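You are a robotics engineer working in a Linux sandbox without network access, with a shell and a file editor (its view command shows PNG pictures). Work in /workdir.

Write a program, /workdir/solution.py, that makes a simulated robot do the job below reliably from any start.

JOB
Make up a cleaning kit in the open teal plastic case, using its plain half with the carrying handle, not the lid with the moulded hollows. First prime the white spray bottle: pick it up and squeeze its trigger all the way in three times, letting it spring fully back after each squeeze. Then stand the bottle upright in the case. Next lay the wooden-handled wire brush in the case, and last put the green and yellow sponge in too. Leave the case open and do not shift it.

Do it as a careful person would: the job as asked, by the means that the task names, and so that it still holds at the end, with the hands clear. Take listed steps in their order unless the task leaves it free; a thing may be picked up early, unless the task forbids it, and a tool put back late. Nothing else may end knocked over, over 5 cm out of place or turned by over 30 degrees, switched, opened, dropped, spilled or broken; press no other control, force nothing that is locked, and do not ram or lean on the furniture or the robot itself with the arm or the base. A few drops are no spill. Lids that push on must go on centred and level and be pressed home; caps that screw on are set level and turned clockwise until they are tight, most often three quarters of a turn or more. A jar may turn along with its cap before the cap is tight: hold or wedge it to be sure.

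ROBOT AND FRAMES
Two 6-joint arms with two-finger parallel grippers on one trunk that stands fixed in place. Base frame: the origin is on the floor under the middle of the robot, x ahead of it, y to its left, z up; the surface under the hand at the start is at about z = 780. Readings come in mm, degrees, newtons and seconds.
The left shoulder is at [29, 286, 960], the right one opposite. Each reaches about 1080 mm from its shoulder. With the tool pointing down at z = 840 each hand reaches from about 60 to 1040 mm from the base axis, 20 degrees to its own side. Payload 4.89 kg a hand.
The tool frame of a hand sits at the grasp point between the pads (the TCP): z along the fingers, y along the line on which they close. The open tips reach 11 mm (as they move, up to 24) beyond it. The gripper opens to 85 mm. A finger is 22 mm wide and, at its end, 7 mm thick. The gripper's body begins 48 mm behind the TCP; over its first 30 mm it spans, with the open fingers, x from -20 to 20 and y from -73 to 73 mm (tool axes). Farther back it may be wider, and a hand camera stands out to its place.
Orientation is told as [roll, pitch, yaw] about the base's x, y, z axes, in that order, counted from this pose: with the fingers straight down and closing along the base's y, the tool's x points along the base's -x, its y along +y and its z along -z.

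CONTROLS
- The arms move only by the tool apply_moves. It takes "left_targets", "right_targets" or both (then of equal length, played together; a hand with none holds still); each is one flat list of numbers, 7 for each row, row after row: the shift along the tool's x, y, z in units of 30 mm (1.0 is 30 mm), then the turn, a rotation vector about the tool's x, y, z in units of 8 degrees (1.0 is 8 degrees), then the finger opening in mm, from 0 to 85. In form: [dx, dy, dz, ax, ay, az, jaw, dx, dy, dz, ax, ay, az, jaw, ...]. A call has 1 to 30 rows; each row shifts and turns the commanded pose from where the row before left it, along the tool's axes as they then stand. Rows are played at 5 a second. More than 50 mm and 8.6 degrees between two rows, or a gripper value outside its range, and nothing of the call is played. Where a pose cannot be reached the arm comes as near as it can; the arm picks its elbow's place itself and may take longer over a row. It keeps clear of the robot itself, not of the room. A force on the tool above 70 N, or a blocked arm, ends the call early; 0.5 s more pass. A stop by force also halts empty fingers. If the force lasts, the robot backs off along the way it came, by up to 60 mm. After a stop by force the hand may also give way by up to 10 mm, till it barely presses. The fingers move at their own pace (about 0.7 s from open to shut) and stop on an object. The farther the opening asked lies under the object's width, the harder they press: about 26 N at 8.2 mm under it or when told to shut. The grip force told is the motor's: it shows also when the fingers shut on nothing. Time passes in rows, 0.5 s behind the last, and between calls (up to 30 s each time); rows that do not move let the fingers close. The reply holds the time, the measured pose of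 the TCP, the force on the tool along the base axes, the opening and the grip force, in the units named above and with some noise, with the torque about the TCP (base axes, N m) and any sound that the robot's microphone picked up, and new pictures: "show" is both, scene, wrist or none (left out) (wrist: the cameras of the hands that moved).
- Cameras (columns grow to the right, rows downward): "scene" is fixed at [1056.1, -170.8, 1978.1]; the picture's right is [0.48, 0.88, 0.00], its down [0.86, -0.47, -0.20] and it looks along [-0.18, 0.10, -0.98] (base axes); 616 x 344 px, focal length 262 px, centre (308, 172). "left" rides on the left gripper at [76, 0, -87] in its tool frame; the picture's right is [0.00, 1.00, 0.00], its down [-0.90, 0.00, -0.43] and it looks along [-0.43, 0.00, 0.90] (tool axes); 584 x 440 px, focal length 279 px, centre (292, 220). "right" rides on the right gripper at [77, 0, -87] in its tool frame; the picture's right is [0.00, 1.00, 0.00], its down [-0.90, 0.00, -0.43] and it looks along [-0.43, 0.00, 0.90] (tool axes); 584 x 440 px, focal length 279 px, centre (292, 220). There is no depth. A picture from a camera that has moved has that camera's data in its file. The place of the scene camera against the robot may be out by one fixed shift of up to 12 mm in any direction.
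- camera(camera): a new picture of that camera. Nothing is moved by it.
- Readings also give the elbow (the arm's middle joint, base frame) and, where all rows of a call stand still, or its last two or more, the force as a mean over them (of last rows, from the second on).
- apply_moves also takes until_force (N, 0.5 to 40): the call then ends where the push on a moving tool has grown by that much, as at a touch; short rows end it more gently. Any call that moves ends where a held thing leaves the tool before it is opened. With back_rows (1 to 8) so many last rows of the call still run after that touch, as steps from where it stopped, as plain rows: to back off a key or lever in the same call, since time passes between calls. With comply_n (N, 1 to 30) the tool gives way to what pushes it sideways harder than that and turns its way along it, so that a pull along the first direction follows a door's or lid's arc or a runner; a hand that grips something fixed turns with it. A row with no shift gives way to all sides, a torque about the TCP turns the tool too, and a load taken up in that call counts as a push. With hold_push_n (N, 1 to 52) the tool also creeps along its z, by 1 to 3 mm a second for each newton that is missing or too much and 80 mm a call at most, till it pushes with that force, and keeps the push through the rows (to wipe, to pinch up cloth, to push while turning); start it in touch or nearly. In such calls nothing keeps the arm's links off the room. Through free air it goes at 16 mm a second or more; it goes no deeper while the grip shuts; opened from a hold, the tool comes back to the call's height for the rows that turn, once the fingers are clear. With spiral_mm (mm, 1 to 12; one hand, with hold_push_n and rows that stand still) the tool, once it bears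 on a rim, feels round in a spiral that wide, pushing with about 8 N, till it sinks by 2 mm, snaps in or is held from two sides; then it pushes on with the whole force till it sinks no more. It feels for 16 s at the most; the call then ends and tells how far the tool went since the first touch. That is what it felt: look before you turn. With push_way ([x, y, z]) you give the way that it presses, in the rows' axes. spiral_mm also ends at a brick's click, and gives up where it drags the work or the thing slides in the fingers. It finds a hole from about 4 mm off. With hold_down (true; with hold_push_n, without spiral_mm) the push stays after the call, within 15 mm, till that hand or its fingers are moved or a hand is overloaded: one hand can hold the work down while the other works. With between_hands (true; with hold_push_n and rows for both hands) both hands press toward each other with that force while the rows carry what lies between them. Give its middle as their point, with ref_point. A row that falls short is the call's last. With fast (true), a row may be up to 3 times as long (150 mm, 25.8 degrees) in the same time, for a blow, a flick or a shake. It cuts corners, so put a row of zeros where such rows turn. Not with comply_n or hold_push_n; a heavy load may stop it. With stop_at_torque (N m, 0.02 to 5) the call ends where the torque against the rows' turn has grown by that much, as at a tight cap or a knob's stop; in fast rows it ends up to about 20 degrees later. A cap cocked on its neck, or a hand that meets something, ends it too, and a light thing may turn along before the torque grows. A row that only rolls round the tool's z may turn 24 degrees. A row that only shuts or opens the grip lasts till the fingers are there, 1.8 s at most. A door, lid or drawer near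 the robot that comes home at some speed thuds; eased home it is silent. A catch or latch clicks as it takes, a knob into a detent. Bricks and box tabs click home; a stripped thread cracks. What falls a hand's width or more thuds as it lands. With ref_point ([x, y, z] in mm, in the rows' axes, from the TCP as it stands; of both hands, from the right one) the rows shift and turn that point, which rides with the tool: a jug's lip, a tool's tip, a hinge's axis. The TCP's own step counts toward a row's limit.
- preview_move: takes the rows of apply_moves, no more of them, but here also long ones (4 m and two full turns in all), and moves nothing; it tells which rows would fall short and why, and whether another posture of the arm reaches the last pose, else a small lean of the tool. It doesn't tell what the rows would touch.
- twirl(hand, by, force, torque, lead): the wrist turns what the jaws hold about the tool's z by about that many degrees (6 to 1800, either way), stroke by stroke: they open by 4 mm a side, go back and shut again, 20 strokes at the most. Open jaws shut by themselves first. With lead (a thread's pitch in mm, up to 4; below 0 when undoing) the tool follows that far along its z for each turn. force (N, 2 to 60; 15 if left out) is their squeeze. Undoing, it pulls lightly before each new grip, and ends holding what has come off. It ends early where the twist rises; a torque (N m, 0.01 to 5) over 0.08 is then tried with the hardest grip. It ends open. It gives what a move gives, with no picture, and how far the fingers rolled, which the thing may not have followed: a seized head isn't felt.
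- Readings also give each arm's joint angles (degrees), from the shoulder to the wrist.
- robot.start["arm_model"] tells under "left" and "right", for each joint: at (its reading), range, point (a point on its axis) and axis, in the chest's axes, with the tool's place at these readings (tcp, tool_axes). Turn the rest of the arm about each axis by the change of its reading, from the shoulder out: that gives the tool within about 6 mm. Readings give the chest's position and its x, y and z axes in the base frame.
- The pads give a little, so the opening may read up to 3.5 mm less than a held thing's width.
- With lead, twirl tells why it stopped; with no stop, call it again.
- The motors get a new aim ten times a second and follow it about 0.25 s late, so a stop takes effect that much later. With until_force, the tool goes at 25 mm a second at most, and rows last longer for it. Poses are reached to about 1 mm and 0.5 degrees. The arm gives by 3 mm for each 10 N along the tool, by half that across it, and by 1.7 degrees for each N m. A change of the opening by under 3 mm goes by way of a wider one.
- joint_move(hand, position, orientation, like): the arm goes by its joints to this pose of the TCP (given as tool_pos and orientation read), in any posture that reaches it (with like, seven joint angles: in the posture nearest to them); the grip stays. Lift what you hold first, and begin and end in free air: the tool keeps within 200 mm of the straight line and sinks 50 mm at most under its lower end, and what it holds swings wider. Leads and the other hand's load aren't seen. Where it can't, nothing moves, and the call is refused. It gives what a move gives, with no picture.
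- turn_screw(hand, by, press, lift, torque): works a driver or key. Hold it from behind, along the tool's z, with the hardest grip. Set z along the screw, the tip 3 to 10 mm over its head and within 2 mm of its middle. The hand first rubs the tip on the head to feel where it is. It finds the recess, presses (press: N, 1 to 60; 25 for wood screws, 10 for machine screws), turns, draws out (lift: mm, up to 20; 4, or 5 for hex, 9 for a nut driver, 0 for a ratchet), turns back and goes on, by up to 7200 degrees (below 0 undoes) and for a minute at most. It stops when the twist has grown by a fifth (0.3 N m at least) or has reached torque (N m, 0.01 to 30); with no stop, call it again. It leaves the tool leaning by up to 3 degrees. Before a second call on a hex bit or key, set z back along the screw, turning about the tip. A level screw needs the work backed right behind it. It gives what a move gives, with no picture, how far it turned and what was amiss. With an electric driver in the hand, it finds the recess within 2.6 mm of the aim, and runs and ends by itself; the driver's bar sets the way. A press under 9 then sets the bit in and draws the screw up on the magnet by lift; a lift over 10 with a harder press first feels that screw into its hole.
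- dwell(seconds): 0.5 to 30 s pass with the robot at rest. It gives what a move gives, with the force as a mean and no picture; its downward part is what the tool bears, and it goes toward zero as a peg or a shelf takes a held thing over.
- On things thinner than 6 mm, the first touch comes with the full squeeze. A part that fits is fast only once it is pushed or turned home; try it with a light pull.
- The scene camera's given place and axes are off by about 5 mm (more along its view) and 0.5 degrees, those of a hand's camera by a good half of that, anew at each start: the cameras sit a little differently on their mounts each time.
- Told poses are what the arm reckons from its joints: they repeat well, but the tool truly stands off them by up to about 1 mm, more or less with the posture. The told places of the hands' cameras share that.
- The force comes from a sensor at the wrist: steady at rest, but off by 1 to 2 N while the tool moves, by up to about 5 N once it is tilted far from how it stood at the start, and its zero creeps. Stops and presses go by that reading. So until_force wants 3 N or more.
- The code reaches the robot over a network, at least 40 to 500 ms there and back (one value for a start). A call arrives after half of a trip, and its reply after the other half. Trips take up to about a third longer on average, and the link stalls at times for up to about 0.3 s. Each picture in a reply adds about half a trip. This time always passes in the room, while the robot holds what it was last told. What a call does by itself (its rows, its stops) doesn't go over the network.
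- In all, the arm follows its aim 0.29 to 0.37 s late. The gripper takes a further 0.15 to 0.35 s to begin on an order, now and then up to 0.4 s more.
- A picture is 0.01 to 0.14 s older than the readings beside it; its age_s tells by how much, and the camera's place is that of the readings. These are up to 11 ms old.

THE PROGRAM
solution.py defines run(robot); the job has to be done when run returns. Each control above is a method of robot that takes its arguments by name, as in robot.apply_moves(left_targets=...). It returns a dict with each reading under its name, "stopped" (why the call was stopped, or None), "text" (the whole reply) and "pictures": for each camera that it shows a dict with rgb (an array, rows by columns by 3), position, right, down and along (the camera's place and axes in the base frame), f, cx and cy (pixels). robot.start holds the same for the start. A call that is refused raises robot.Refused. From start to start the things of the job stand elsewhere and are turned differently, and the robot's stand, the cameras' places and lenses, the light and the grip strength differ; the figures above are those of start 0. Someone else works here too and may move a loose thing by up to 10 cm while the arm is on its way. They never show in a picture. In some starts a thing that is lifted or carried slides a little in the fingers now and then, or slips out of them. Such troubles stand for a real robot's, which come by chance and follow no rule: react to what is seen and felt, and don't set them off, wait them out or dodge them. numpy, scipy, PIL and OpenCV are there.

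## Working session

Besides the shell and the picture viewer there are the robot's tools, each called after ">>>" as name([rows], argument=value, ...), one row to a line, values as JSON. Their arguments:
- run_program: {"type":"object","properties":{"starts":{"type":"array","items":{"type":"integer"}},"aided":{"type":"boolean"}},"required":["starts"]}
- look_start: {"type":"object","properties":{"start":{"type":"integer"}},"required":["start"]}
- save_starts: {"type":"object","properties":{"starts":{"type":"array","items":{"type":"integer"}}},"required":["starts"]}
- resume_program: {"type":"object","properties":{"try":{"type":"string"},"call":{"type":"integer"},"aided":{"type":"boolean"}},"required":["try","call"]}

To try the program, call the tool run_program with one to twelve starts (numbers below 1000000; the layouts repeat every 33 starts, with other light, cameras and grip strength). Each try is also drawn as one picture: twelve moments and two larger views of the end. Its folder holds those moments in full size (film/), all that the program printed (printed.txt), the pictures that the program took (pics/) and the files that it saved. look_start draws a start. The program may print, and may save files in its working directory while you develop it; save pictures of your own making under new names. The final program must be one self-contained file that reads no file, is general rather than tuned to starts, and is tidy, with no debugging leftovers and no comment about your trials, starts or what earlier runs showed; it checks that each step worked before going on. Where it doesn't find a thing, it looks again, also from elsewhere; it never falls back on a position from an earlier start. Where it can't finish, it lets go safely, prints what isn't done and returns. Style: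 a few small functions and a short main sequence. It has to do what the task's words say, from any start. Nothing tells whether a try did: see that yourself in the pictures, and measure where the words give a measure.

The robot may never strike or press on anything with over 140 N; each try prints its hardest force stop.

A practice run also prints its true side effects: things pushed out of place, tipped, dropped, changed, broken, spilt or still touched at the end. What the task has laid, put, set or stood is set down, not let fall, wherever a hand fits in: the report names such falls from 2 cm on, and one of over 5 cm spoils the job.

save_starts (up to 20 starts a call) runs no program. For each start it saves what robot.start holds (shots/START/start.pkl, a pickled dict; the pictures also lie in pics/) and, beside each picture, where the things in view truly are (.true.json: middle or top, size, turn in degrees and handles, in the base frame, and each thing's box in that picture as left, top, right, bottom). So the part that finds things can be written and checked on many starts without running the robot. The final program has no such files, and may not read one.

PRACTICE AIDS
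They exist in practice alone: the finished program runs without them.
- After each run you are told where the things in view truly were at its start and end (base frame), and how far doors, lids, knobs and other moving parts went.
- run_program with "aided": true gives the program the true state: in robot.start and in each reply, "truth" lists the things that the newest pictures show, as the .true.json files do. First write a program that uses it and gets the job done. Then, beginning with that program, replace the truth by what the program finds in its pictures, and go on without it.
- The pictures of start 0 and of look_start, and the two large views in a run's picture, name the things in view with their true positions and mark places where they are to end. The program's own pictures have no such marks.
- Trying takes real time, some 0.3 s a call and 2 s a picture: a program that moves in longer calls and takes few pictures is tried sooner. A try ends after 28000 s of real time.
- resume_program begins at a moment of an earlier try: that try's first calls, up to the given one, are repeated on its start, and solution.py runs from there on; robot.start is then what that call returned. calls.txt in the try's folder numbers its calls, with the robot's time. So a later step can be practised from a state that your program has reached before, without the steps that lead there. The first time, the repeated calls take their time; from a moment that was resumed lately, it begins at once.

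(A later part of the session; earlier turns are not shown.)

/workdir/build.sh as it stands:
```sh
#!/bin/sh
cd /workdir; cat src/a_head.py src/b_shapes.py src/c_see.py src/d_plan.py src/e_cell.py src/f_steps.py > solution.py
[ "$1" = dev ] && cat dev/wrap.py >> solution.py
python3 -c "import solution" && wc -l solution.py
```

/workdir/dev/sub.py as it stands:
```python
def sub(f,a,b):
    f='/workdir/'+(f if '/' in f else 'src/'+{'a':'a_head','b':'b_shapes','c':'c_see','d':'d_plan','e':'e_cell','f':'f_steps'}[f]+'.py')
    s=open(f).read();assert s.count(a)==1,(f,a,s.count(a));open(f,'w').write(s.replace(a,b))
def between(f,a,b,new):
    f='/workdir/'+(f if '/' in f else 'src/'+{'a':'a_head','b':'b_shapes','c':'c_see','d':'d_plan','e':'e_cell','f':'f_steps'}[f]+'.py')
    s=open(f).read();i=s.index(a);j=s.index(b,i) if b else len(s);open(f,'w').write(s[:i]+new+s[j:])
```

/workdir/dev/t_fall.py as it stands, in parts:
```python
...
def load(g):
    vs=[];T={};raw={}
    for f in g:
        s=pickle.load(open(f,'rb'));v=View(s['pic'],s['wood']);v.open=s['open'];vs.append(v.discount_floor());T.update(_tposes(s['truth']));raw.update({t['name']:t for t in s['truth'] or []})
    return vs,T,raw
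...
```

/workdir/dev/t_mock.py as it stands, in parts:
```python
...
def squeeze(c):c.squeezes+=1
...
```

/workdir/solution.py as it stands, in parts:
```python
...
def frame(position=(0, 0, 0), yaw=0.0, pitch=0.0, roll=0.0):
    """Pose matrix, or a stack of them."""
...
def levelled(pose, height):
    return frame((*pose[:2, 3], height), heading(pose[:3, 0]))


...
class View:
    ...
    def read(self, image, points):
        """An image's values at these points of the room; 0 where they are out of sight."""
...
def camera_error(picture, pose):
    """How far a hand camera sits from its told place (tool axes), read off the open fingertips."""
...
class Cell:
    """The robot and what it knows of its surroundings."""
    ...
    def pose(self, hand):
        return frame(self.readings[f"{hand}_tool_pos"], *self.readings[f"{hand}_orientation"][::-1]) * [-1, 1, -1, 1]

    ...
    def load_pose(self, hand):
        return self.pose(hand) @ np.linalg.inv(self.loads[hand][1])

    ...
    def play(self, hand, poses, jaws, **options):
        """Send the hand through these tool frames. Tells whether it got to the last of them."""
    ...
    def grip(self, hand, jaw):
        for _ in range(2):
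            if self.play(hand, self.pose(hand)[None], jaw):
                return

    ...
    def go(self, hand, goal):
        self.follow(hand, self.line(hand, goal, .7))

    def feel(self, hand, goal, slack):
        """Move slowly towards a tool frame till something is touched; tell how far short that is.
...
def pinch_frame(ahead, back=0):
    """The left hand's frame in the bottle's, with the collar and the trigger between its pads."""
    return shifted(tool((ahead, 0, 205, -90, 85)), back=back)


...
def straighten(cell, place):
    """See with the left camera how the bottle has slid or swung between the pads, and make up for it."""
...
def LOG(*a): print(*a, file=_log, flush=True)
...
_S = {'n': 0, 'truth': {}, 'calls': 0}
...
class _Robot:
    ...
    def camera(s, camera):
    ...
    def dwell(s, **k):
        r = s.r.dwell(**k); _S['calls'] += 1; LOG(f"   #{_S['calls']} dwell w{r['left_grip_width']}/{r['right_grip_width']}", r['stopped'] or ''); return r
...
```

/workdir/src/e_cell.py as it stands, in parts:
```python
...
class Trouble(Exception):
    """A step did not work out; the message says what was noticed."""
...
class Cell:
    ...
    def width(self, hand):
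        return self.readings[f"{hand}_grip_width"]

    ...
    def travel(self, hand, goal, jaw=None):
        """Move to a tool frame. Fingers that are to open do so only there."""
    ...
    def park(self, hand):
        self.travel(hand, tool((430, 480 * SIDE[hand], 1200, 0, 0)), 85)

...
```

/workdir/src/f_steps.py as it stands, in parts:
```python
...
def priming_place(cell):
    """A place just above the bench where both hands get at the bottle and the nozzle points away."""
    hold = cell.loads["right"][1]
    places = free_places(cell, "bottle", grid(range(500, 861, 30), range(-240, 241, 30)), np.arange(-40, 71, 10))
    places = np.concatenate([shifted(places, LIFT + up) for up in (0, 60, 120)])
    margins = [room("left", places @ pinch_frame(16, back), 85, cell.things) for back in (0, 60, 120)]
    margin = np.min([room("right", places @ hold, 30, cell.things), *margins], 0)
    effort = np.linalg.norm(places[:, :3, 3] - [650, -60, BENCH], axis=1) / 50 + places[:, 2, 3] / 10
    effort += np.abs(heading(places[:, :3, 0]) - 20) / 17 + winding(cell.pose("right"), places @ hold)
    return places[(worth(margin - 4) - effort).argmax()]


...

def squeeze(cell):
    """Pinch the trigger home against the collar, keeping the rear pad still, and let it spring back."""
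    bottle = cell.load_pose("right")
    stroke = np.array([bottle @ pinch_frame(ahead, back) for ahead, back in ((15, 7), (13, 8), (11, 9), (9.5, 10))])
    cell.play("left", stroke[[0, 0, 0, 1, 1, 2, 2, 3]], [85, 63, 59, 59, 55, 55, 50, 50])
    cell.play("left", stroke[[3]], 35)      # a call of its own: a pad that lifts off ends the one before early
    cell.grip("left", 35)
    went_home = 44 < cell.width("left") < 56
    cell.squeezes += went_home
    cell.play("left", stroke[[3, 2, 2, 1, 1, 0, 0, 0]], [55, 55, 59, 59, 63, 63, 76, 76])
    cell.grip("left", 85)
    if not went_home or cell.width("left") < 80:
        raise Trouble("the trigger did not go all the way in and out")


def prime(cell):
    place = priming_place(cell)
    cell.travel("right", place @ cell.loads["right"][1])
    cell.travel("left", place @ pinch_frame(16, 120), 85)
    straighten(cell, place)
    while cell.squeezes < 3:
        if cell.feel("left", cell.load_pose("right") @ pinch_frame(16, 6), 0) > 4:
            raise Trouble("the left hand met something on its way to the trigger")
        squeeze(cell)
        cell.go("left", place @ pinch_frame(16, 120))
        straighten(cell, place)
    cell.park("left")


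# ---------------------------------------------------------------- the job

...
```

```bash
cd /workdir; ./build.sh dev; cat >> solution.py <<'E'

def run(robot):
    r = _Robot(robot)
    cell = Cell.__new__(Cell); cell.robot = r; cell.readings = dict(robot.start)
    cell.readings.update(robot.dwell(seconds=.5))
    s = pickle.load(open('/workdir/runs/017_start134/snap_008_left.pkl', 'rb'))
    cell.wood = {'left': s['wood']}; cell.jaw = {'left': 85., 'right': 10.}; cell.things = s['things']
    pic = robot.camera(camera='left')['pictures']['left']
    cell.camera_error = {'left': np.linalg.inv(s['tools']['left'][:3, :3]) @ np.zeros(3)}
    st = pickle.load(open('/workdir/shots/2/start.pkl', 'rb'))
    place = s['loads']['right'][1]
    cell.loads = {'right': ('bottle', np.linalg.inv(place) @ s['tools']['right'])}
    # recover the camera error from the stored view
    cell.camera_error['left'] = cell.pose('left')[:3, :3].T @ (np.array(pic['position']) - s['pic']['position'])
    LOG('camera error', cell.camera_error)
    place = levelled(place, place[2, 3])
    straighten(cell, place)
    S = lambda b, L: np.array([b @ pinch_frame(a, k) for a, k in L])
    def A(b):
        s = S(b, ((15, 7), (13, 8), (11, 9), (9.5, 10)))
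        cell.play("left", s[[0, 0, 0, 1, 1, 2, 2, 3]], [85, 63, 59, 59, 55, 55, 50, 50]); cell.play("left", s[[3]], 35); return s
    def D(b):
        s = S(b, ((15, 7), (13, 8), (11, 9), (9.5, 10)))
        cell.play("left", s[[0, 0, 0, 1, 1, 3]], [85, 63, 59, 59, 55, 55]); cell.play("left", s[[3]], 35); return s
    def E(b):
        s = S(b, ((15, 7), (13, 8), (11, 9), (10.5, 10)))
        cell.play("left", s[[0, 0, 1, 1, 3]], [85, 63, 63, 58, 58]); cell.play("left", s[[3]], 35); return s
    for k in range(15):
        cell.feel("left", cell.load_pose("right") @ pinch_frame(16, 6), 0)
        f = (D, E, A)[k % 3]; LOG('VARIANT', f.__name__); _S['sq'] = True
        s = f(cell.load_pose('right'))
        cell.grip('left', 35); _S['sq'] = False
        cell.play("left", s[[3, 2, 2, 1, 1, 0, 0, 0]], [55, 55, 59, 59, 63, 63, 76, 76]); cell.grip('left', 85)
        cell.go("left", place @ pinch_frame(16, 120)); straighten(cell, place)
E
grep -n "snap 8" -B3 -A3 runs/017_start134/log.txt | cut -c1-150; sed -n 29,33p runs/017_start134/calls.txt
```

```text
1153 solution.py
48-   #29 t87.0 r n15 [648, -91, 1086, 20, 40] F[-0.8, 0.7, -7.2] w85.3/24.1 g36.5 
49-   #30 t93.4 l n27 [622, 28, 1043, -70, 85] F[2.1, 1.6, 1.3] w85.3/24.1 g0.0 
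50-  TRUTH spray bottle [762.  46. 915.] -> [650. -90. 966.] yaw -160.0 tilt 0
51:   #31 snap 8 left
52-  fit bottle q0.78 a7573 at [649. -90. 828.] 20 moved [ 0.3  0.  -3.6] 0.0 ERR [ 1.9  0.5 -3.4] yaw -0.1 pitch -0.3 truetilt 0
53-   #32 t95.4 r n2 [650, -90, 1088, 20, 39] F[-1.1, 0.2, -7.4] w85.3/24.1 g36.9 
54-   #33 t101.6 l n18g [663, -79, 1035, -70, 85] F[2.4, 1.6, 1.0] w85.3/24.1 g0.0 
29 87.0 s apply_moves
30 93.4 s apply_moves
31 93.7 s camera
32 95.4 s apply_moves
33 101.6 s apply_moves
```

>>> resume_program(try="017_start134", call=30, aided=true)

```text
start 134: the program ran to its end; ended at 437 s after 139 calls; force stops 0; side effects: spray is still touched; picture: runs/018_start134/film.png
truly, at the start (base frame, mm): spray bottle middle [982.0, 163.0, 915.0], turned -111.0 degrees; spray bottle trigger middle [995.0, 197.0, 1005.0], turned to -0.0 degrees (shut 0.0, open 20.0); teal tool case top [937.0, -314.0, 788.0], turned -166.0 degrees; wire brush middle [651.0, 441.0, 800.0], turned 30.0 degrees; sponge middle [693.0, 170.0, 796.0]; tool case middle [927.0, -281.0, 816.0], turned -163.0 degrees; tester test key middle [814.0, 322.0, 852.0], slid to -0.0 (shut 0.0, open 2.0); tester run key middle [880.0, 255.0, 852.0], slid to -0.0 (shut 0.0, open 2.0); steel surface plate middle [382.0, 71.0, 786.0], turned -45.0 degrees
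truly, at the end (base frame, mm): spray bottle middle [650.0, -90.0, 968.0], turned -160.0 degrees; spray bottle trigger middle [686.0, -77.0, 1058.0], turned to -0.0 degrees (shut 0.0, open 20.0); teal tool case top [937.0, -314.0, 788.0], turned -166.0 degrees; wire brush middle [651.0, 441.0, 800.0], turned 30.0 degrees; sponge middle [693.0, 170.0, 796.0]; tool case middle [927.0, -281.0, 816.0], turned -163.0 degrees; steel surface plate middle [382.0, 71.0, 786.0], turned -45.0 degrees; tester run key middle [880.0, 255.0, 852.0], slid to -0.0 (shut 0.0, open 2.0); tester test key middle [814.0, 322.0, 852.0], slid to -0.0 (shut 0.0, open 2.0)
truly, parts that move: spray bottle trigger turns from 0 (shut) to 20 (open) degrees: -0 at the start, -0 to 20 on the way, -0 at the end; tester test key slides from 0 (shut) to 2 (open) mm: -0 at the start, -0 to -0 on the way, -0 at the end; tester run key slides from 0 (shut) to 2 (open) mm: -0 at the start, -0 to -0 on the way, -0 at the end; tool case lid turns from 0 (shut) to 175 (open) degrees: 175 at the start, 175 to 175 on the way, 175 at the end; grinder collet turns from 0 (shut) to 360 (open) degrees: 0 at the start, 0 to 0 on the way, 0 at the end; grinder switch slides from 0 (shut) to 12 (open) mm: 0 at the start, 0 to 0 on the way, 0 at the end
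```

```bash
cd /workdir; grep -E "VARIANT|TRIG|fit bottle|l n(5|6|8|1) .*(click|stopped|g3[0-9])" runs/018_start134/log.txt | sed -e 's/the commanded pose is now the measured one//' -e 's/rg .*//' -e 's/a7[0-9]* at .* moved/mv/' | cut -c1-190 | awk '/VARIANT/{n=0} {n++; if(n<=5||/fit/)print}'
```

```text
  fit bottle q0.79 mv [ 0.6  0.  -2.8] 0.0 ERR [ 2.   0.8 -2.7] yaw -0.1 pitch -0.3 truetilt 0
VARIANT D
  TRIG [1, 9.5] rF [-6.8, -0.8, -5.5] 
   #4 t107.3 l n6 [656, -77, 1036, -70, 85] F[8.5, 2.1, 1.0] w56.5/24.1 g4.4  heard: click
  TRIG [1, 20.0] rF [-5.9, -0.3, -4.2] 
   #5 t109.3 l n1 [654, -77, 1037, -70, 85] F[6.6, 1.9, 1.4] w50.0/24.1 g34.7 
  fit bottle q0.77 mv [ 8.4 -0.  -0.6] -0.0 ERR [ 1.   0.7 -1.9] yaw -0.0 pitch -2.0 truetilt 2
VARIANT E
  TRIG [0, 5.2] rF [-6.3, 0.5, -6.5] 
   #13 t129.7 l n5 [657, -78, 1038, -70, 85] F[7.4, 0.9, 1.0] w59.0/24.1 g3.6 stopped in row 5 (left hand): the held thing left the tool;  heard: click
  TRIG [1, 20.0] rF [-4.0, 0.6, -6.2] 
   #14 t131.6 l n1 [654, -77, 1038, -70, 85] F[6.0, 0.9, 1.1] w50.0/24.1 g35.1 
  fit bottle q0.79 mv [ 7.9  0.  -0.6] 0.0 ERR [ 2.5  0.7 -2.7] yaw 0.1 pitch -2.6 truetilt 1
VARIANT A
  TRIG [2, 13.5] rF [3.3, -3.1, -6.2] 
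   #22 t152.7 l n8 [656, -76, 1036, -70, 85] F[-2.1, 4.6, 0.8] w54.0/24.1 g10.9 stopped in row 8 (left hand): the held thing left the tool;  heard: click, click
  TRIG [2, 20.0] rF [3.4, -3.9, -6.3] 
   #23 t154.0 l n1 [654, -77, 1037, -70, 85] F[-1.9, 5.5, 1.5] w49.7/24.1 g36.1 
  fit bottle q0.78 a8041 at [657. -83. 830.] 20 moved [14.1  0.  -1.3] -0.0 ERR [ 1.4  0.7 -3. ] yaw 0.4 pitch -2.9 truetilt 2
VARIANT D
  TRIG [0, 11.2] rF [-6.4, -0.3, -5.1] 
   #31 t175.3 l n6 [657, -77, 1036, -70, 85] F[8.3, 1.4, 0.7] w55.1/24.1 g5.0  heard: click
  TRIG [0, 20.0] rF [-6.1, -0.2, -4.1] 
   #32 t177.2 l n1 [654, -77, 1037, -70, 85] F[7.5, 1.3, 1.4] w49.7/24.1 g34.9 
  fit bottle q0.78 mv [ 9.8  0.  -0. ] -0.0 ERR [ 2.4  0.7 -2.8] yaw -0.1 pitch -1.8 truetilt 1
VARIANT E
  TRIG [1, 4.7] rF [-0.9, -1.1, -6.4] 
   #40 t197.9 l n5 [657, -76, 1037, -70, 85] F[2.3, 1.6, 1.3] w59.8/24.1 g6.8 stopped in row 5 (left hand): the held thing left the tool; 
  TRIG [1, 20.0] rF [2.6, -2.5, -5.1] 
   #41 t199.9 l n1 [654, -76, 1037, -70, 85] F[-1.6, 4.1, 0.8] w49.7/24.1 g35.1  heard: click
  fit bottle q0.79 mv [2.6 0.  0.3] -0.0 ERR [ 0.9  0.3 -1.8] yaw 0.0 pitch -1.0 truetilt 1
VARIANT A
  TRIG [0, 15.9] rF [0.8, -4.2, -6.7] 
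   #49 t221.2 l n8 [654, -76, 1037, -70, 85] F[0.2, 4.8, 1.5] w52.9/24.1 g10.1 stopped in row 8 (left hand): the held thing left the tool;  heard: click, click
  TRIG [1, 20.0] rF [1.7, -4.7, -6.5] 
   #50 t223.1 l n1 [653, -77, 1037, -70, 85] F[-0.1, 5.4, 1.3] w50.0/24.1 g35.7 
  fit bottle q0.80 mv [ 5.8  0.  -0.4] -0.0 ERR [ 0.2  1.3 -1.8] yaw 0.4 pitch -0.8 truetilt 1
VARIANT D
  TRIG [1, 9.2] rF [-5.9, -0.9, -4.4] 
   #58 t243.8 l n6 [656, -77, 1036, -70, 85] F[7.4, 1.4, 1.0] w56.5/24.1 g5.4  heard: click
  TRIG [1, 20.0] rF [-4.3, -1.4, -3.4] 
   #59 t245.8 l n1 [653, -78, 1037, -70, 85] F[5.3, 3.1, -0.5] w49.7/24.1 g35.9 
  fit bottle q0.80 mv [ 5.7  0.  -0.4] -0.0 ERR [ 1.2  0.7 -2.4] yaw -0.1 pitch -1.2 truetilt 1
VARIANT E
  TRIG [0, 7.1] rF [-6.5, -1.1, -6.0] 
   #67 t266.4 l n5 [657, -77, 1037, -70, 85] F[7.5, 1.4, 1.3] w58.0/24.1 g4.2  heard: click
  TRIG [0, 20.0] rF [-2.3, -0.2, -5.6] 
   #68 t268.3 l n1 [654, -77, 1037, -70, 85] F[3.0, 0.4, 1.4] w50.0/24.1 g34.6 
  fit bottle q0.79 mv [ 5.2 -0.  -0.4] -0.0 ERR [ 2.4  1.  -3. ] yaw -0.1 pitch -1.5 truetilt 0
VARIANT A
  TRIG [0, 17.2] rF [-4.2, -1.0, -5.2] 
   #76 t289.4 l n8 [655, -77, 1037, -70, 85] F[6.0, 2.1, 1.4] w51.5/24.1 g7.5  heard: click
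  TRIG [1, 20.0] rF [-2.9, -1.7, -5.4] 
   #77 t291.3 l n1 [655, -77, 1037, -70, 85] F[4.2, 2.7, 1.3] w49.7/24.1 g36.6 
  fit bottle q0.78 mv [ 5.7  0.  -0.5] 0.0 ERR [ 1.8  0.3 -3.3] yaw -0.1 pitch -1.3 truetilt 1
VARIANT D
  TRIG [0, 9.0] rF [-5.4, 1.8, -6.0] 
   #85 t311.4 l n6 [657, -76, 1037, -70, 85] F[7.3, -0.5, 1.3] w56.9/24.1 g5.3  heard: click
  TRIG [0, 20.0] rF [-5.8, 0.2, -4.6] 
   #86 t313.5 l n1 [654, -77, 1037, -70, 85] F[7.5, 0.4, 1.3] w50.0/24.1 g35.3 
  fit bottle q0.80 mv [2.6 0.  0.3] 0.0 ERR [ 1.6  0.5 -2.6] yaw 0.1 pitch -0.7 truetilt 0
VARIANT E
  TRIG [1, -0.0] rF [-2.1, 0.3, -9.2] 
   #94 t334.1 l n5 [657, -76, 1037, -70, 85] F[2.1, 1.2, 1.1] w64.4/24.1 g0.1 stopped in row 5 (left hand): the held thing left the tool; 
  TRIG [1, 20.0] rF [1.9, -4.2, -7.8] 
   #95 t335.5 l n1 [653, -76, 1037, -70, 85] F[-0.2, 4.8, 1.6] w50.0/24.1 g35.9  heard: click
  fit bottle q0.80 a8015 at [648. -88. 832.] 20 moved [ 3.6 -0.  -0.3] -0.0 ERR [ 0.9  1.3 -2.3] yaw 0.4 pitch -0.3 truetilt 0
VARIANT A
  TRIG [1, 16.0] rF [-3.4, -1.1, -5.6] 
   #103 t356.1 l n8 [655, -77, 1037, -70, 85] F[5.2, 2.2, 1.5] w52.6/24.1 g7.4  heard: click
  TRIG [1, 20.0] rF [-2.1, -2.8, -4.2] 
   #104 t358.0 l n1 [655, -77, 1037, -71, 85] F[3.7, 3.9, 1.3] w49.7/24.1 g35.8 
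  fit bottle q0.80 mv [ 8.4 -0.  -0.6] 0.0 ERR [ 3.5  1.2 -2.2] yaw -0.2 pitch -2.0 truetilt 1
VARIANT D
  TRIG [1, 10.1] rF [-4.1, 1.2, -5.5] 
   #112 t378.3 l n6 [655, -77, 1037, -70, 85] F[6.3, 0.5, 1.1] w56.2/24.1 g6.8  heard: click
  TRIG [0, 20.0] rF [-2.7, 1.1, -4.2] 
   #113 t380.2 l n1 [653, -77, 1037, -70, 85] F[4.5, 0.0, 1.5] w50.0/24.1 g35.2 
  fit bottle q0.80 mv [ 0.  0. -0.] 0.0 ERR [ 0.   0.2 -2.7] yaw -0.2 pitch 0.2 truetilt 0
VARIANT E
  TRIG [0, -0.0] rF [-0.1, -0.7, -8.5] 
   #121 t400.2 l n5 [657, -77, 1037, -70, 85] F[2.6, 1.4, 1.2] w72.4/24.1 g0.1 stopped in row 5 (left hand): the held thing left the tool;  heard: click
  TRIG [1, 20.0] rF [2.7, -3.7, -6.9] 
   #122 t402.4 l n1 [654, -77, 1037, -70, 85] F[-1.6, 4.1, 1.2] w50.0/24.1 g35.7  heard: click
  fit bottle q0.79 a8058 at [651. -86. 831.] 20 moved [ 5.8  0.  -0.9] -0.0 ERR [ 2.5  0.4 -3.5] yaw 0.2 pitch -1.2 truetilt 0
VARIANT A
  TRIG [1, 20.0] rF [-0.2, -1.3, -6.5] 
   #130 t422.7 l n8 [654, -78, 1037, -70, 85] F[2.4, 1.8, 1.8] w50.0/24.1 g31.7  heard: click
  TRIG [1, 20.0] rF [-0.8, -0.3, -1.7] 
   #131 t425.4 l n1 [654, -77, 1037, -70, 85] F[2.7, 1.2, 0.3] w49.7/24.1 g37.1  heard: click
  fit bottle q0.82 mv [2.6 0.  1.3] 0.0 ERR [ 1.8  0.9 -2.6] yaw -0.2 pitch -0.6 truetilt 1
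```

```bash
cd /workdir; python3 - <<'E'
s=open('solution.py').read()
i=s.index("    S = lambda b, L")
s=s[:i]+'''    S = lambda b, L: np.array([b @ pinch_frame(a, k) for a, k in L])
    here = cell.pose('left')
    P = lambda L: np.array([here @ frame((0, y, 0)) for y in L])
    for k in range(10):
        LOG('AIR'); cell.play('left', P([1, 1, 3, 3, 5]), [85, 63, 63, 58, 58]); cell.play('left', P([0]), 85); cell.grip('left', 85)
    def F(b):
        s = S(b, ((11.5, 10),)); cell.play("left", s, 85); cell.grip('left', 35)
    def G(b):
        s = S(b, ((15, 7), (10, 10))); cell.play("left", s[[0, 0]], [85, 63]); cell.play("left", s[[1]], 35)
    def H(b):
        s = S(b, ((15, 7), (12, 9), (10, 10))); cell.play("left", s[[0, 0]], [85, 63]); cell.play("left", s[[1]], 56); cell.play("left", s[[2]], 35)
    for k in range(15):
        cell.feel("left", cell.load_pose("right") @ pinch_frame(16, 6), 0)
        f = (F, G, H)[k % 3]; LOG('VARIANT', f.__name__); _S['sq'] = True
        b = cell.load_pose('right'); f(b)
        cell.grip('left', 35)
        cell.play("left", S(b, ((15, 7),)), 85); cell.grip('left', 85); _S['sq'] = False
        cell.go("left", place @ pinch_frame(16, 120)); straighten(cell, place)
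'''
open('solution.py','w').write(s)
E
```

```text
(no output)
```

>>> resume_program(try="017_start134", call=30, aided=true)

```text
start 134: the program ran to its end; ended at 451 s after 174 calls; force stops 0; side effects: spray is still touched; picture: runs/019_start134/film.png
truly, at the start (base frame, mm): spray bottle middle [982.0, 163.0, 915.0], turned -111.0 degrees; spray bottle trigger middle [995.0, 197.0, 1005.0], turned to -0.0 degrees (shut 0.0, open 20.0); teal tool case top [937.0, -314.0, 788.0], turned -166.0 degrees; wire brush middle [651.0, 441.0, 800.0], turned 30.0 degrees; sponge middle [693.0, 170.0, 796.0]; tool case middle [927.0, -281.0, 816.0], turned -163.0 degrees; tester test key middle [814.0, 322.0, 852.0], slid to -0.0 (shut 0.0, open 2.0); tester run key middle [880.0, 255.0, 852.0], slid to -0.0 (shut 0.0, open 2.0); steel surface plate middle [382.0, 71.0, 786.0], turned -45.0 degrees
truly, at the end (base frame, mm): spray bottle middle [650.0, -91.0, 969.0], turned -160.0 degrees; spray bottle trigger middle [686.0, -77.0, 1058.0], turned to -0.0 degrees (shut 0.0, open 20.0); teal tool case top [937.0, -314.0, 788.0], turned -166.0 degrees; wire brush middle [651.0, 441.0, 800.0], turned 30.0 degrees; sponge middle [693.0, 170.0, 796.0]; tool case middle [927.0, -281.0, 816.0], turned -163.0 degrees; steel surface plate middle [382.0, 71.0, 786.0], turned -45.0 degrees; tester run key middle [880.0, 255.0, 852.0], slid to -0.0 (shut 0.0, open 2.0); tester test key middle [814.0, 322.0, 852.0], slid to -0.0 (shut 0.0, open 2.0)
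truly, parts that move: spray bottle trigger turns from 0 (shut) to 20 (open) degrees: -0 at the start, -0 to 20 on the way, -0 at the end; tester test key slides from 0 (shut) to 2 (open) mm: -0 at the start, -0 to -0 on the way, -0 at the end; tester run key slides from 0 (shut) to 2 (open) mm: -0 at the start, -0 to -0 on the way, -0 at the end
```

```bash
cd /workdir; grep -A1 AIR runs/019_start134/log.txt | grep n5 | cut -c1-130; sed -n '/VARIANT/,$p' runs/019_start134/log.txt | grep -v -E "n[0-9]+g|snap| r n| l n7| l n6" | sed -e 's/the commanded pose is now the measured one//' -e 's/rF.*//' -e 's/a[78][0-9]* at .* moved/mv/' -e 's/\[6[0-9][0-9], -[0-9]*, 10.., -.., 8.\]//' -e 's/#[0-9]* t[0-9.]* l //' -e 's/\/24.[0-9]//' | tr '\n' ' ' | sed 's/VARIANT/\nV/g' | tr -s ' ' | sed 's/TRIG/|/g' | cut -c1-520
```

```text
   #3 t99.9 l n5 [626, 30, 1044, -70, 85] F[2.0, 1.4, 0.8] w58.3/24.1 g0.0 
   #6 t105.7 l n5 [626, 30, 1042, -70, 85] F[1.8, 1.8, 1.3] w58.3/24.1 g0.0 
   #9 t111.3 l n5 [627, 29, 1043, -70, 85] F[1.5, 1.1, 0.6] w58.3/24.1 g0.0 
   #12 t117.0 l n5 [627, 30, 1043, -71, 85] F[1.8, 1.4, 1.1] w58.3/24.1 g0.0 
   #15 t123.2 l n5 [626, 29, 1042, -70, 85] F[2.2, 1.0, 0.6] w58.3/24.1 g0.1 
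   #18 t129.0 l n5 [627, 29, 1044, -70, 85] F[1.7, 0.8, 1.2] w58.3/24.1 g0.0 
   #21 t135.0 l n5 [627, 30, 1044, -71, 85] F[2.1, 1.5, 0.7] w58.0/24.1 g0.1 
   #24 t140.6 l n5 [627, 30, 1043, -71, 85] F[1.7, 1.6, 1.2] w58.0/24.1 g0.2 
   #27 t146.4 l n5 [627, 29, 1042, -70, 85] F[2.2, 1.1, 1.4] w58.0/24.1 g0.1 
   #30 t152.3 l n5 [626, 30, 1043, -71, 85] F[2.0, 1.4, 1.8] w58.0/24.1 g0.0 

V F | [1, -0.0] n1 F[2.3, 1.6, 1.4] w85.0 g0.0 | [2, 20.0] n1 F[-1.1, 5.9, 1.1] w50.0 g36.5 heard: click | [2, 20.0] n1 F[-0.9, 6.1, 1.2] w49.7 g36.6 | [2, -0.0] n1 F[2.5, 1.4, 0.9] w85.0 g0.1 | [2, -0.0] n1 F[2.2, 1.4, 0.4] w85.0 g0.0 fit bottle q0.75 mv [11.5 0. -1.2] -0.0 ERR [ 1.4 1.3 -3.5] yaw -0.0 pitch -2.7 truetilt 2 
V G | [1, -0.0] n2 F[3.0, 1.9, 1.0] w62.6 g0.7 | [1, 20.0] n1 F[1.4, 2.6, 0.9] w49.7 g36.7 heard: click | [1, 20.0] n1 F[1.4, 2.8, 1.4] w49.7 g36.5 | [1, -0.0] n1 F[2.3, 1.3, 0.8] w85.3 g0.0 | [1, -0.0] n1 F[2.2, 1.3, 1.1] w85.3 g0.1 fit bottle q0.79 mv [3.6 0. 0.3] -0.0 ERR [ 1. 0.9 -2.4] yaw -0.1 pitch -0.9 truetilt 1 
V H | [1, -0.0] n2 F[1.9, 1.0, 1.0] w63.4 g0.1 | [0, 6.6] n1 F[4.9, 0.9, 0.9] w58.3 g6.1 | [0, 20.0] n1 F[2.2, 1.4, 1.6] w50.0 g35.1 heard: click | [1, 20.0] n1 F[2.5, 0.7, 1.3] w50.0 g35.3 | [1, -0.0] n1 F[1.8, 1.3, 1.2] w85.3 g0.1 | [1, -0.0] n1 F[2.0, 1.5, 1.4] w85.3 g0.1 fit bottle q0.80 mv [ 5.2 0. -0.4] -0.0 ERR [ 2.1 0.8 -2.3] yaw -0.1 pitch -1.3 truetilt 1 
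V F | [1, -0.0] n1 F[2.4, 0.9, 1.3] w85.3 g0.1 | [1, 20.0] n1 F[-0.6, 6.1, 1.4] w50.0 g36.7 heard: click | [1, 20.0] n1 F[-0.6, 5.9, 1.7] w50.0 g36.5 | [1, -0.0] n1 F[1.7, 1.6, 0.9] w85.3 g0.0 | [1, -0.0] n1 F[2.1, 1.5, 1.1] w85.3 g0.0 fit bottle q0.79 mv [ 5.2 -0. -0.4] 0.0 ERR [ 1.1 1.1 -2.9] yaw -0.0 pitch -1.3 truetilt 1 
V G | [1, -0.0] n2 F[2.8, 1.8, 1.0] w63.4 g0.6 | [0, 20.0] n1 F[4.9, 1.2, 1.1] w50.0 g36.5 heard: click | [0, 20.0] n1 F[4.5, 1.5, 0.5] w50.0 g36.5 | [0, -0.0] n1 F[2.1, 1.3, 1.3] w85.3 g0.0 | [0, -0.0] n1 F[1.7, 1.4, 1.3] w85.3 g0.1 fit bottle q0.80 mv [ 3.1 0. -0.2] 0.0 ERR [ 1.3 0.4 -2.6] yaw -0.1 pitch -0.6 truetilt 0 
V H | [1, -0.0] n2 F[2.7, 1.7, 1.3] w63.4 g1.1 | [1, 7.3] n1 F[5.5, 2.3, 1.2] w58.0 g5.6 | [0, 20.0] n1 F[3.3, 1.6, 1.6] w50.0 g34.0 heard: click | [0, 20.0] n1 F[3.2, 1.6, 1.8] w50.0 g33.9 | [0, -0.0] n1 F[2.4, 1.1, 1.2] w85.3 g0.2 | [0, -0.0] n1 F[2.1, 0.8, 1.6] w85.3 g0.0 fit bottle q0.79 mv [ 3.1 0. -0.2] 0.0 ERR [ 0. 0.5 -2.5] yaw -0.1 pitch -0.5 truetilt 0 
V F | [0, -0.0] n1 F[2.4, 1.2, 1.0] w85.3 g0.0 | [2, 20.0] n1 F[-2.2, 5.6, 1.2] w49.7 g36.8 heard: click | [2, 20.0] n1 F[-1.5, 5.3, 0.9] w49.3 g37.1 | [1, -0.0] n1 F[2.5, 1.2, 1.6] w85.3 g0.0 | [1, -0.0] n1 F[2.4, 1.4, 1.7] w85.3 g0.1 fit bottle q0.80 mv [ 8.3 0. -0.1] -0.0 ERR [ 1.8 0.7 -2.5] yaw 0.1 pitch -2.2 truetilt 1 
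V G | [1, -0.0] n2 F[2.4, 1.3, 1.4] w63.7 g0.7 | [1, 20.0] n1 F[2.9, 3.8, 1.3] w50.0 g36.7 heard: click | [1, 20.0] n1 F[3.3, 3.8, 1.3] w50.0 g36.5 | [1, -0.0] n1 F[1.9, 1.3, 1.6] w85.3 g0.2 | [1, -0.0] n1 F[2.3, 1.1, 1.6] w85.3 g0.0 fit bottle q0.79 mv [ 5.7 0. -0.9] -0.0 ERR [ 2.4 1.1 -2.5] yaw -0.3 pitch -1.4 truetilt 1 
V H | [1, -0.0] n2 F[2.8, 1.1, 1.0] w63.4 g0.0 | [1, 7.3] n1 F[4.4, 1.5, 1.3] w58.0 g6.4 | [1, 20.0] n1 F[1.8, 2.7, 1.3] w50.0 g35.3 heard: click | [1, 20.0] n1 F[1.3, 2.1, 1.7] w50.0 g34.6 | [1, -0.0] n1 F[2.2, 1.2, 1.0] w85.3 g0.1 | [1, -0.0] n1 F[2.1, 1.2, 1.0] w85.3 g0.0 fit bottle q0.81 mv [0.5 0. 0.5] 0.0 ERR [ 1.7 1.1 -2.3] yaw 0.2 pitch 0.0 truetilt 1 
V F | [1, -0.0] n1 F[3.0, 1.5, 1.9] w85.3 g0.0 | [1, 20.0] n1 F[-2.1, 4.8, 1.6] w49.7 g36.9 heard: click | [2, 20.0] n1 F[-1.7, 4.5, 1.5] w49.7 g36.8 | [1, -0.0] n1 F[2.1, 1.2, 1.5] w85.3 g0.1 | [1, -0.0] n1 F[1.6, 1.1, 2.1] w85.3 g0.0 fit bottle q0.80 mv [ 5.2 0. -0.4] -0.0 ERR [ 1.5 1.1 -2.6] yaw -0.3 pitch -1.3 truetilt 1 
V G | [0, -0.0] n2 F[3.4, 1.5, 1.7] w63.7 g0.8 | [1, 20.0] n1 F[3.3, 1.6, 1.2] w49.7 g36.9 heard: click | [1, 20.0] n1 F[3.1, 1.8, 1.2] w49.7 g37.1 | [1, -0.0] n1 F[2.7, 1.3, 1.3] w85.3 g0.1 | [1, -0.0] n1 F[2.4, 1.3, 1.5] w85.3 g0.0 fit bottle q0.79 mv [ 6.3 0. -0.9] -0.0 ERR [ 2.4 0.6 -3.4] yaw 0.1 pitch -1.6 truetilt 1 
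V H | [1, -0.0] n2 F[2.3, 1.5, 1.4] w63.4 g0.0 | [1, 7.2] n1 F[4.7, 2.0, 1.2] w58.3 g6.6 | [0, 20.0] n1 F[2.2, 3.1, 1.5] w50.0 g32.3 heard: click | [0, 20.0] n1 F[1.5, 2.7, 1.3] w50.0 g32.0 | [1, -0.0] n1 F[2.5, 1.1, 1.3] w85.3 g0.0 | [1, -0.0] n1 F[2.3, 0.9, 1.7] w85.3 g0.0 fit bottle q0.80 mv [-0.5 0. 0.5] 0.0 ERR [ 0.5 0.7 -2.5] yaw 0.6 pitch 0.0 truetilt 1 
V F | [1, -0.0] n1 F[2.6, 0.8, 1.8] w85.3 g0.0 | [1, 20.0] n1 F[-1.3, 4.3, 1.0] w49.7 g36.9 heard: click | [1, 20.0] n1 F[-1.6, 4.5, 1.2] w49.7 g36.7 | [0, -0.0] n1 F[2.3, 0.9, 1.2] w85.3 g0.0 | [0, -0.0] n1 F[2.1, 1.4, 1.2] w85.3 g0.1 fit bottle q0.79 mv [ 6.3 0. -0.9] 0.0 ERR [ 2. 0.9 -3.6] yaw 0.1 pitch -1.2 truetilt 0 
V G | [1, -0.0] n2 F[1.9, 1.0, 1.7] w63.4 g0.0 | [1, 20.0] n1 F[-0.2, 2.2, 1.5] w49.7 g36.7 heard: click | [1, 20.0] n1 F[-0.2, 2.2, 1.8] w49.3 g37.1 | [0, -0.0] n1 F[2.1, 1.1, 1.2] w85.3 g0.1 | [0, -0.0] n1 F[2.1, 1.1, 1.0] w85.3 g0.1 fit bottle q0.79 mv [5.2 0. 0.1] 0.0 ERR [ 2.3 0.8 -2.7] yaw 0.2 pitch -1.4 truetilt 0 
V H | [1, -0.0] n2 F[2.1, 1.2, 1.8] w63.4 g0.1 | [1, 6.9] n1 F[5.5, 0.5, 2.0] w58.0 g5.4 | [1, 20.0] n1 F[5.2, 0.8, 1.7] w49.7 g34.4 heard: click | [1, 20.0] n1 F[5.2, 0.7, 1.6] w49.7 g34.6 | [1, -0.0] n1 F[1.9, 0.8, 1.3] w85.0 g0.2 | [1, -0.0] n1 F[2.1, 1.3, 1.4] w85.0 g0.0 fit bottle q0.79 mv [0. 0. 0.] -0.0 ERR [ 2.4 1.3 -3.1] yaw -0.3 pitch 0.0 truetilt 1 
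```

```bash
cd /workdir/dev; python3 - <<'E'
from sub import *
between('f', 'def squeeze(cell):', '# ---------------------------------------------------------------- the job', '''def squeeze(cell):
    """Pinch the trigger home against the collar in one stroke, the rear pad nearly still, and let it spring back."""
    ready, home = (cell.load_pose("right") @ pinch_frame(ahead, back) for ahead, back in ((15, 7), (10, 10)))
    if cell.feel("left", ready, 0) > 4:
        raise Trouble("the left hand met something on its way to the trigger")
    cell.grip("left", 63)
    cell.play("left", home[None], 35)
    cell.grip("left", 35)
    went_home = 44 < cell.width("left") < 55
    cell.squeezes += went_home
    cell.play("left", ready[None], 85)
    cell.grip("left", 85)
    if not went_home or cell.width("left") < 80:
        raise Trouble("the trigger did not go all the way in and out")


def prime(cell):
    place = priming_place(cell)
    aside = place @ pinch_frame(15, 120)
    cell.travel("right", place @ cell.loads["right"][1])
    cell.travel("left", aside, 85)
    straighten(cell, place)
    while cell.squeezes < 3:
        squeeze(cell)
        cell.go("left", aside)
        straighten(cell, place)
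    cell.park("left")


''')
sub('f', 'pinch_frame(16, back)', 'pinch_frame(15, back)')
E
cd ..; ./build.sh dev
```

```text
1153 solution.py
```

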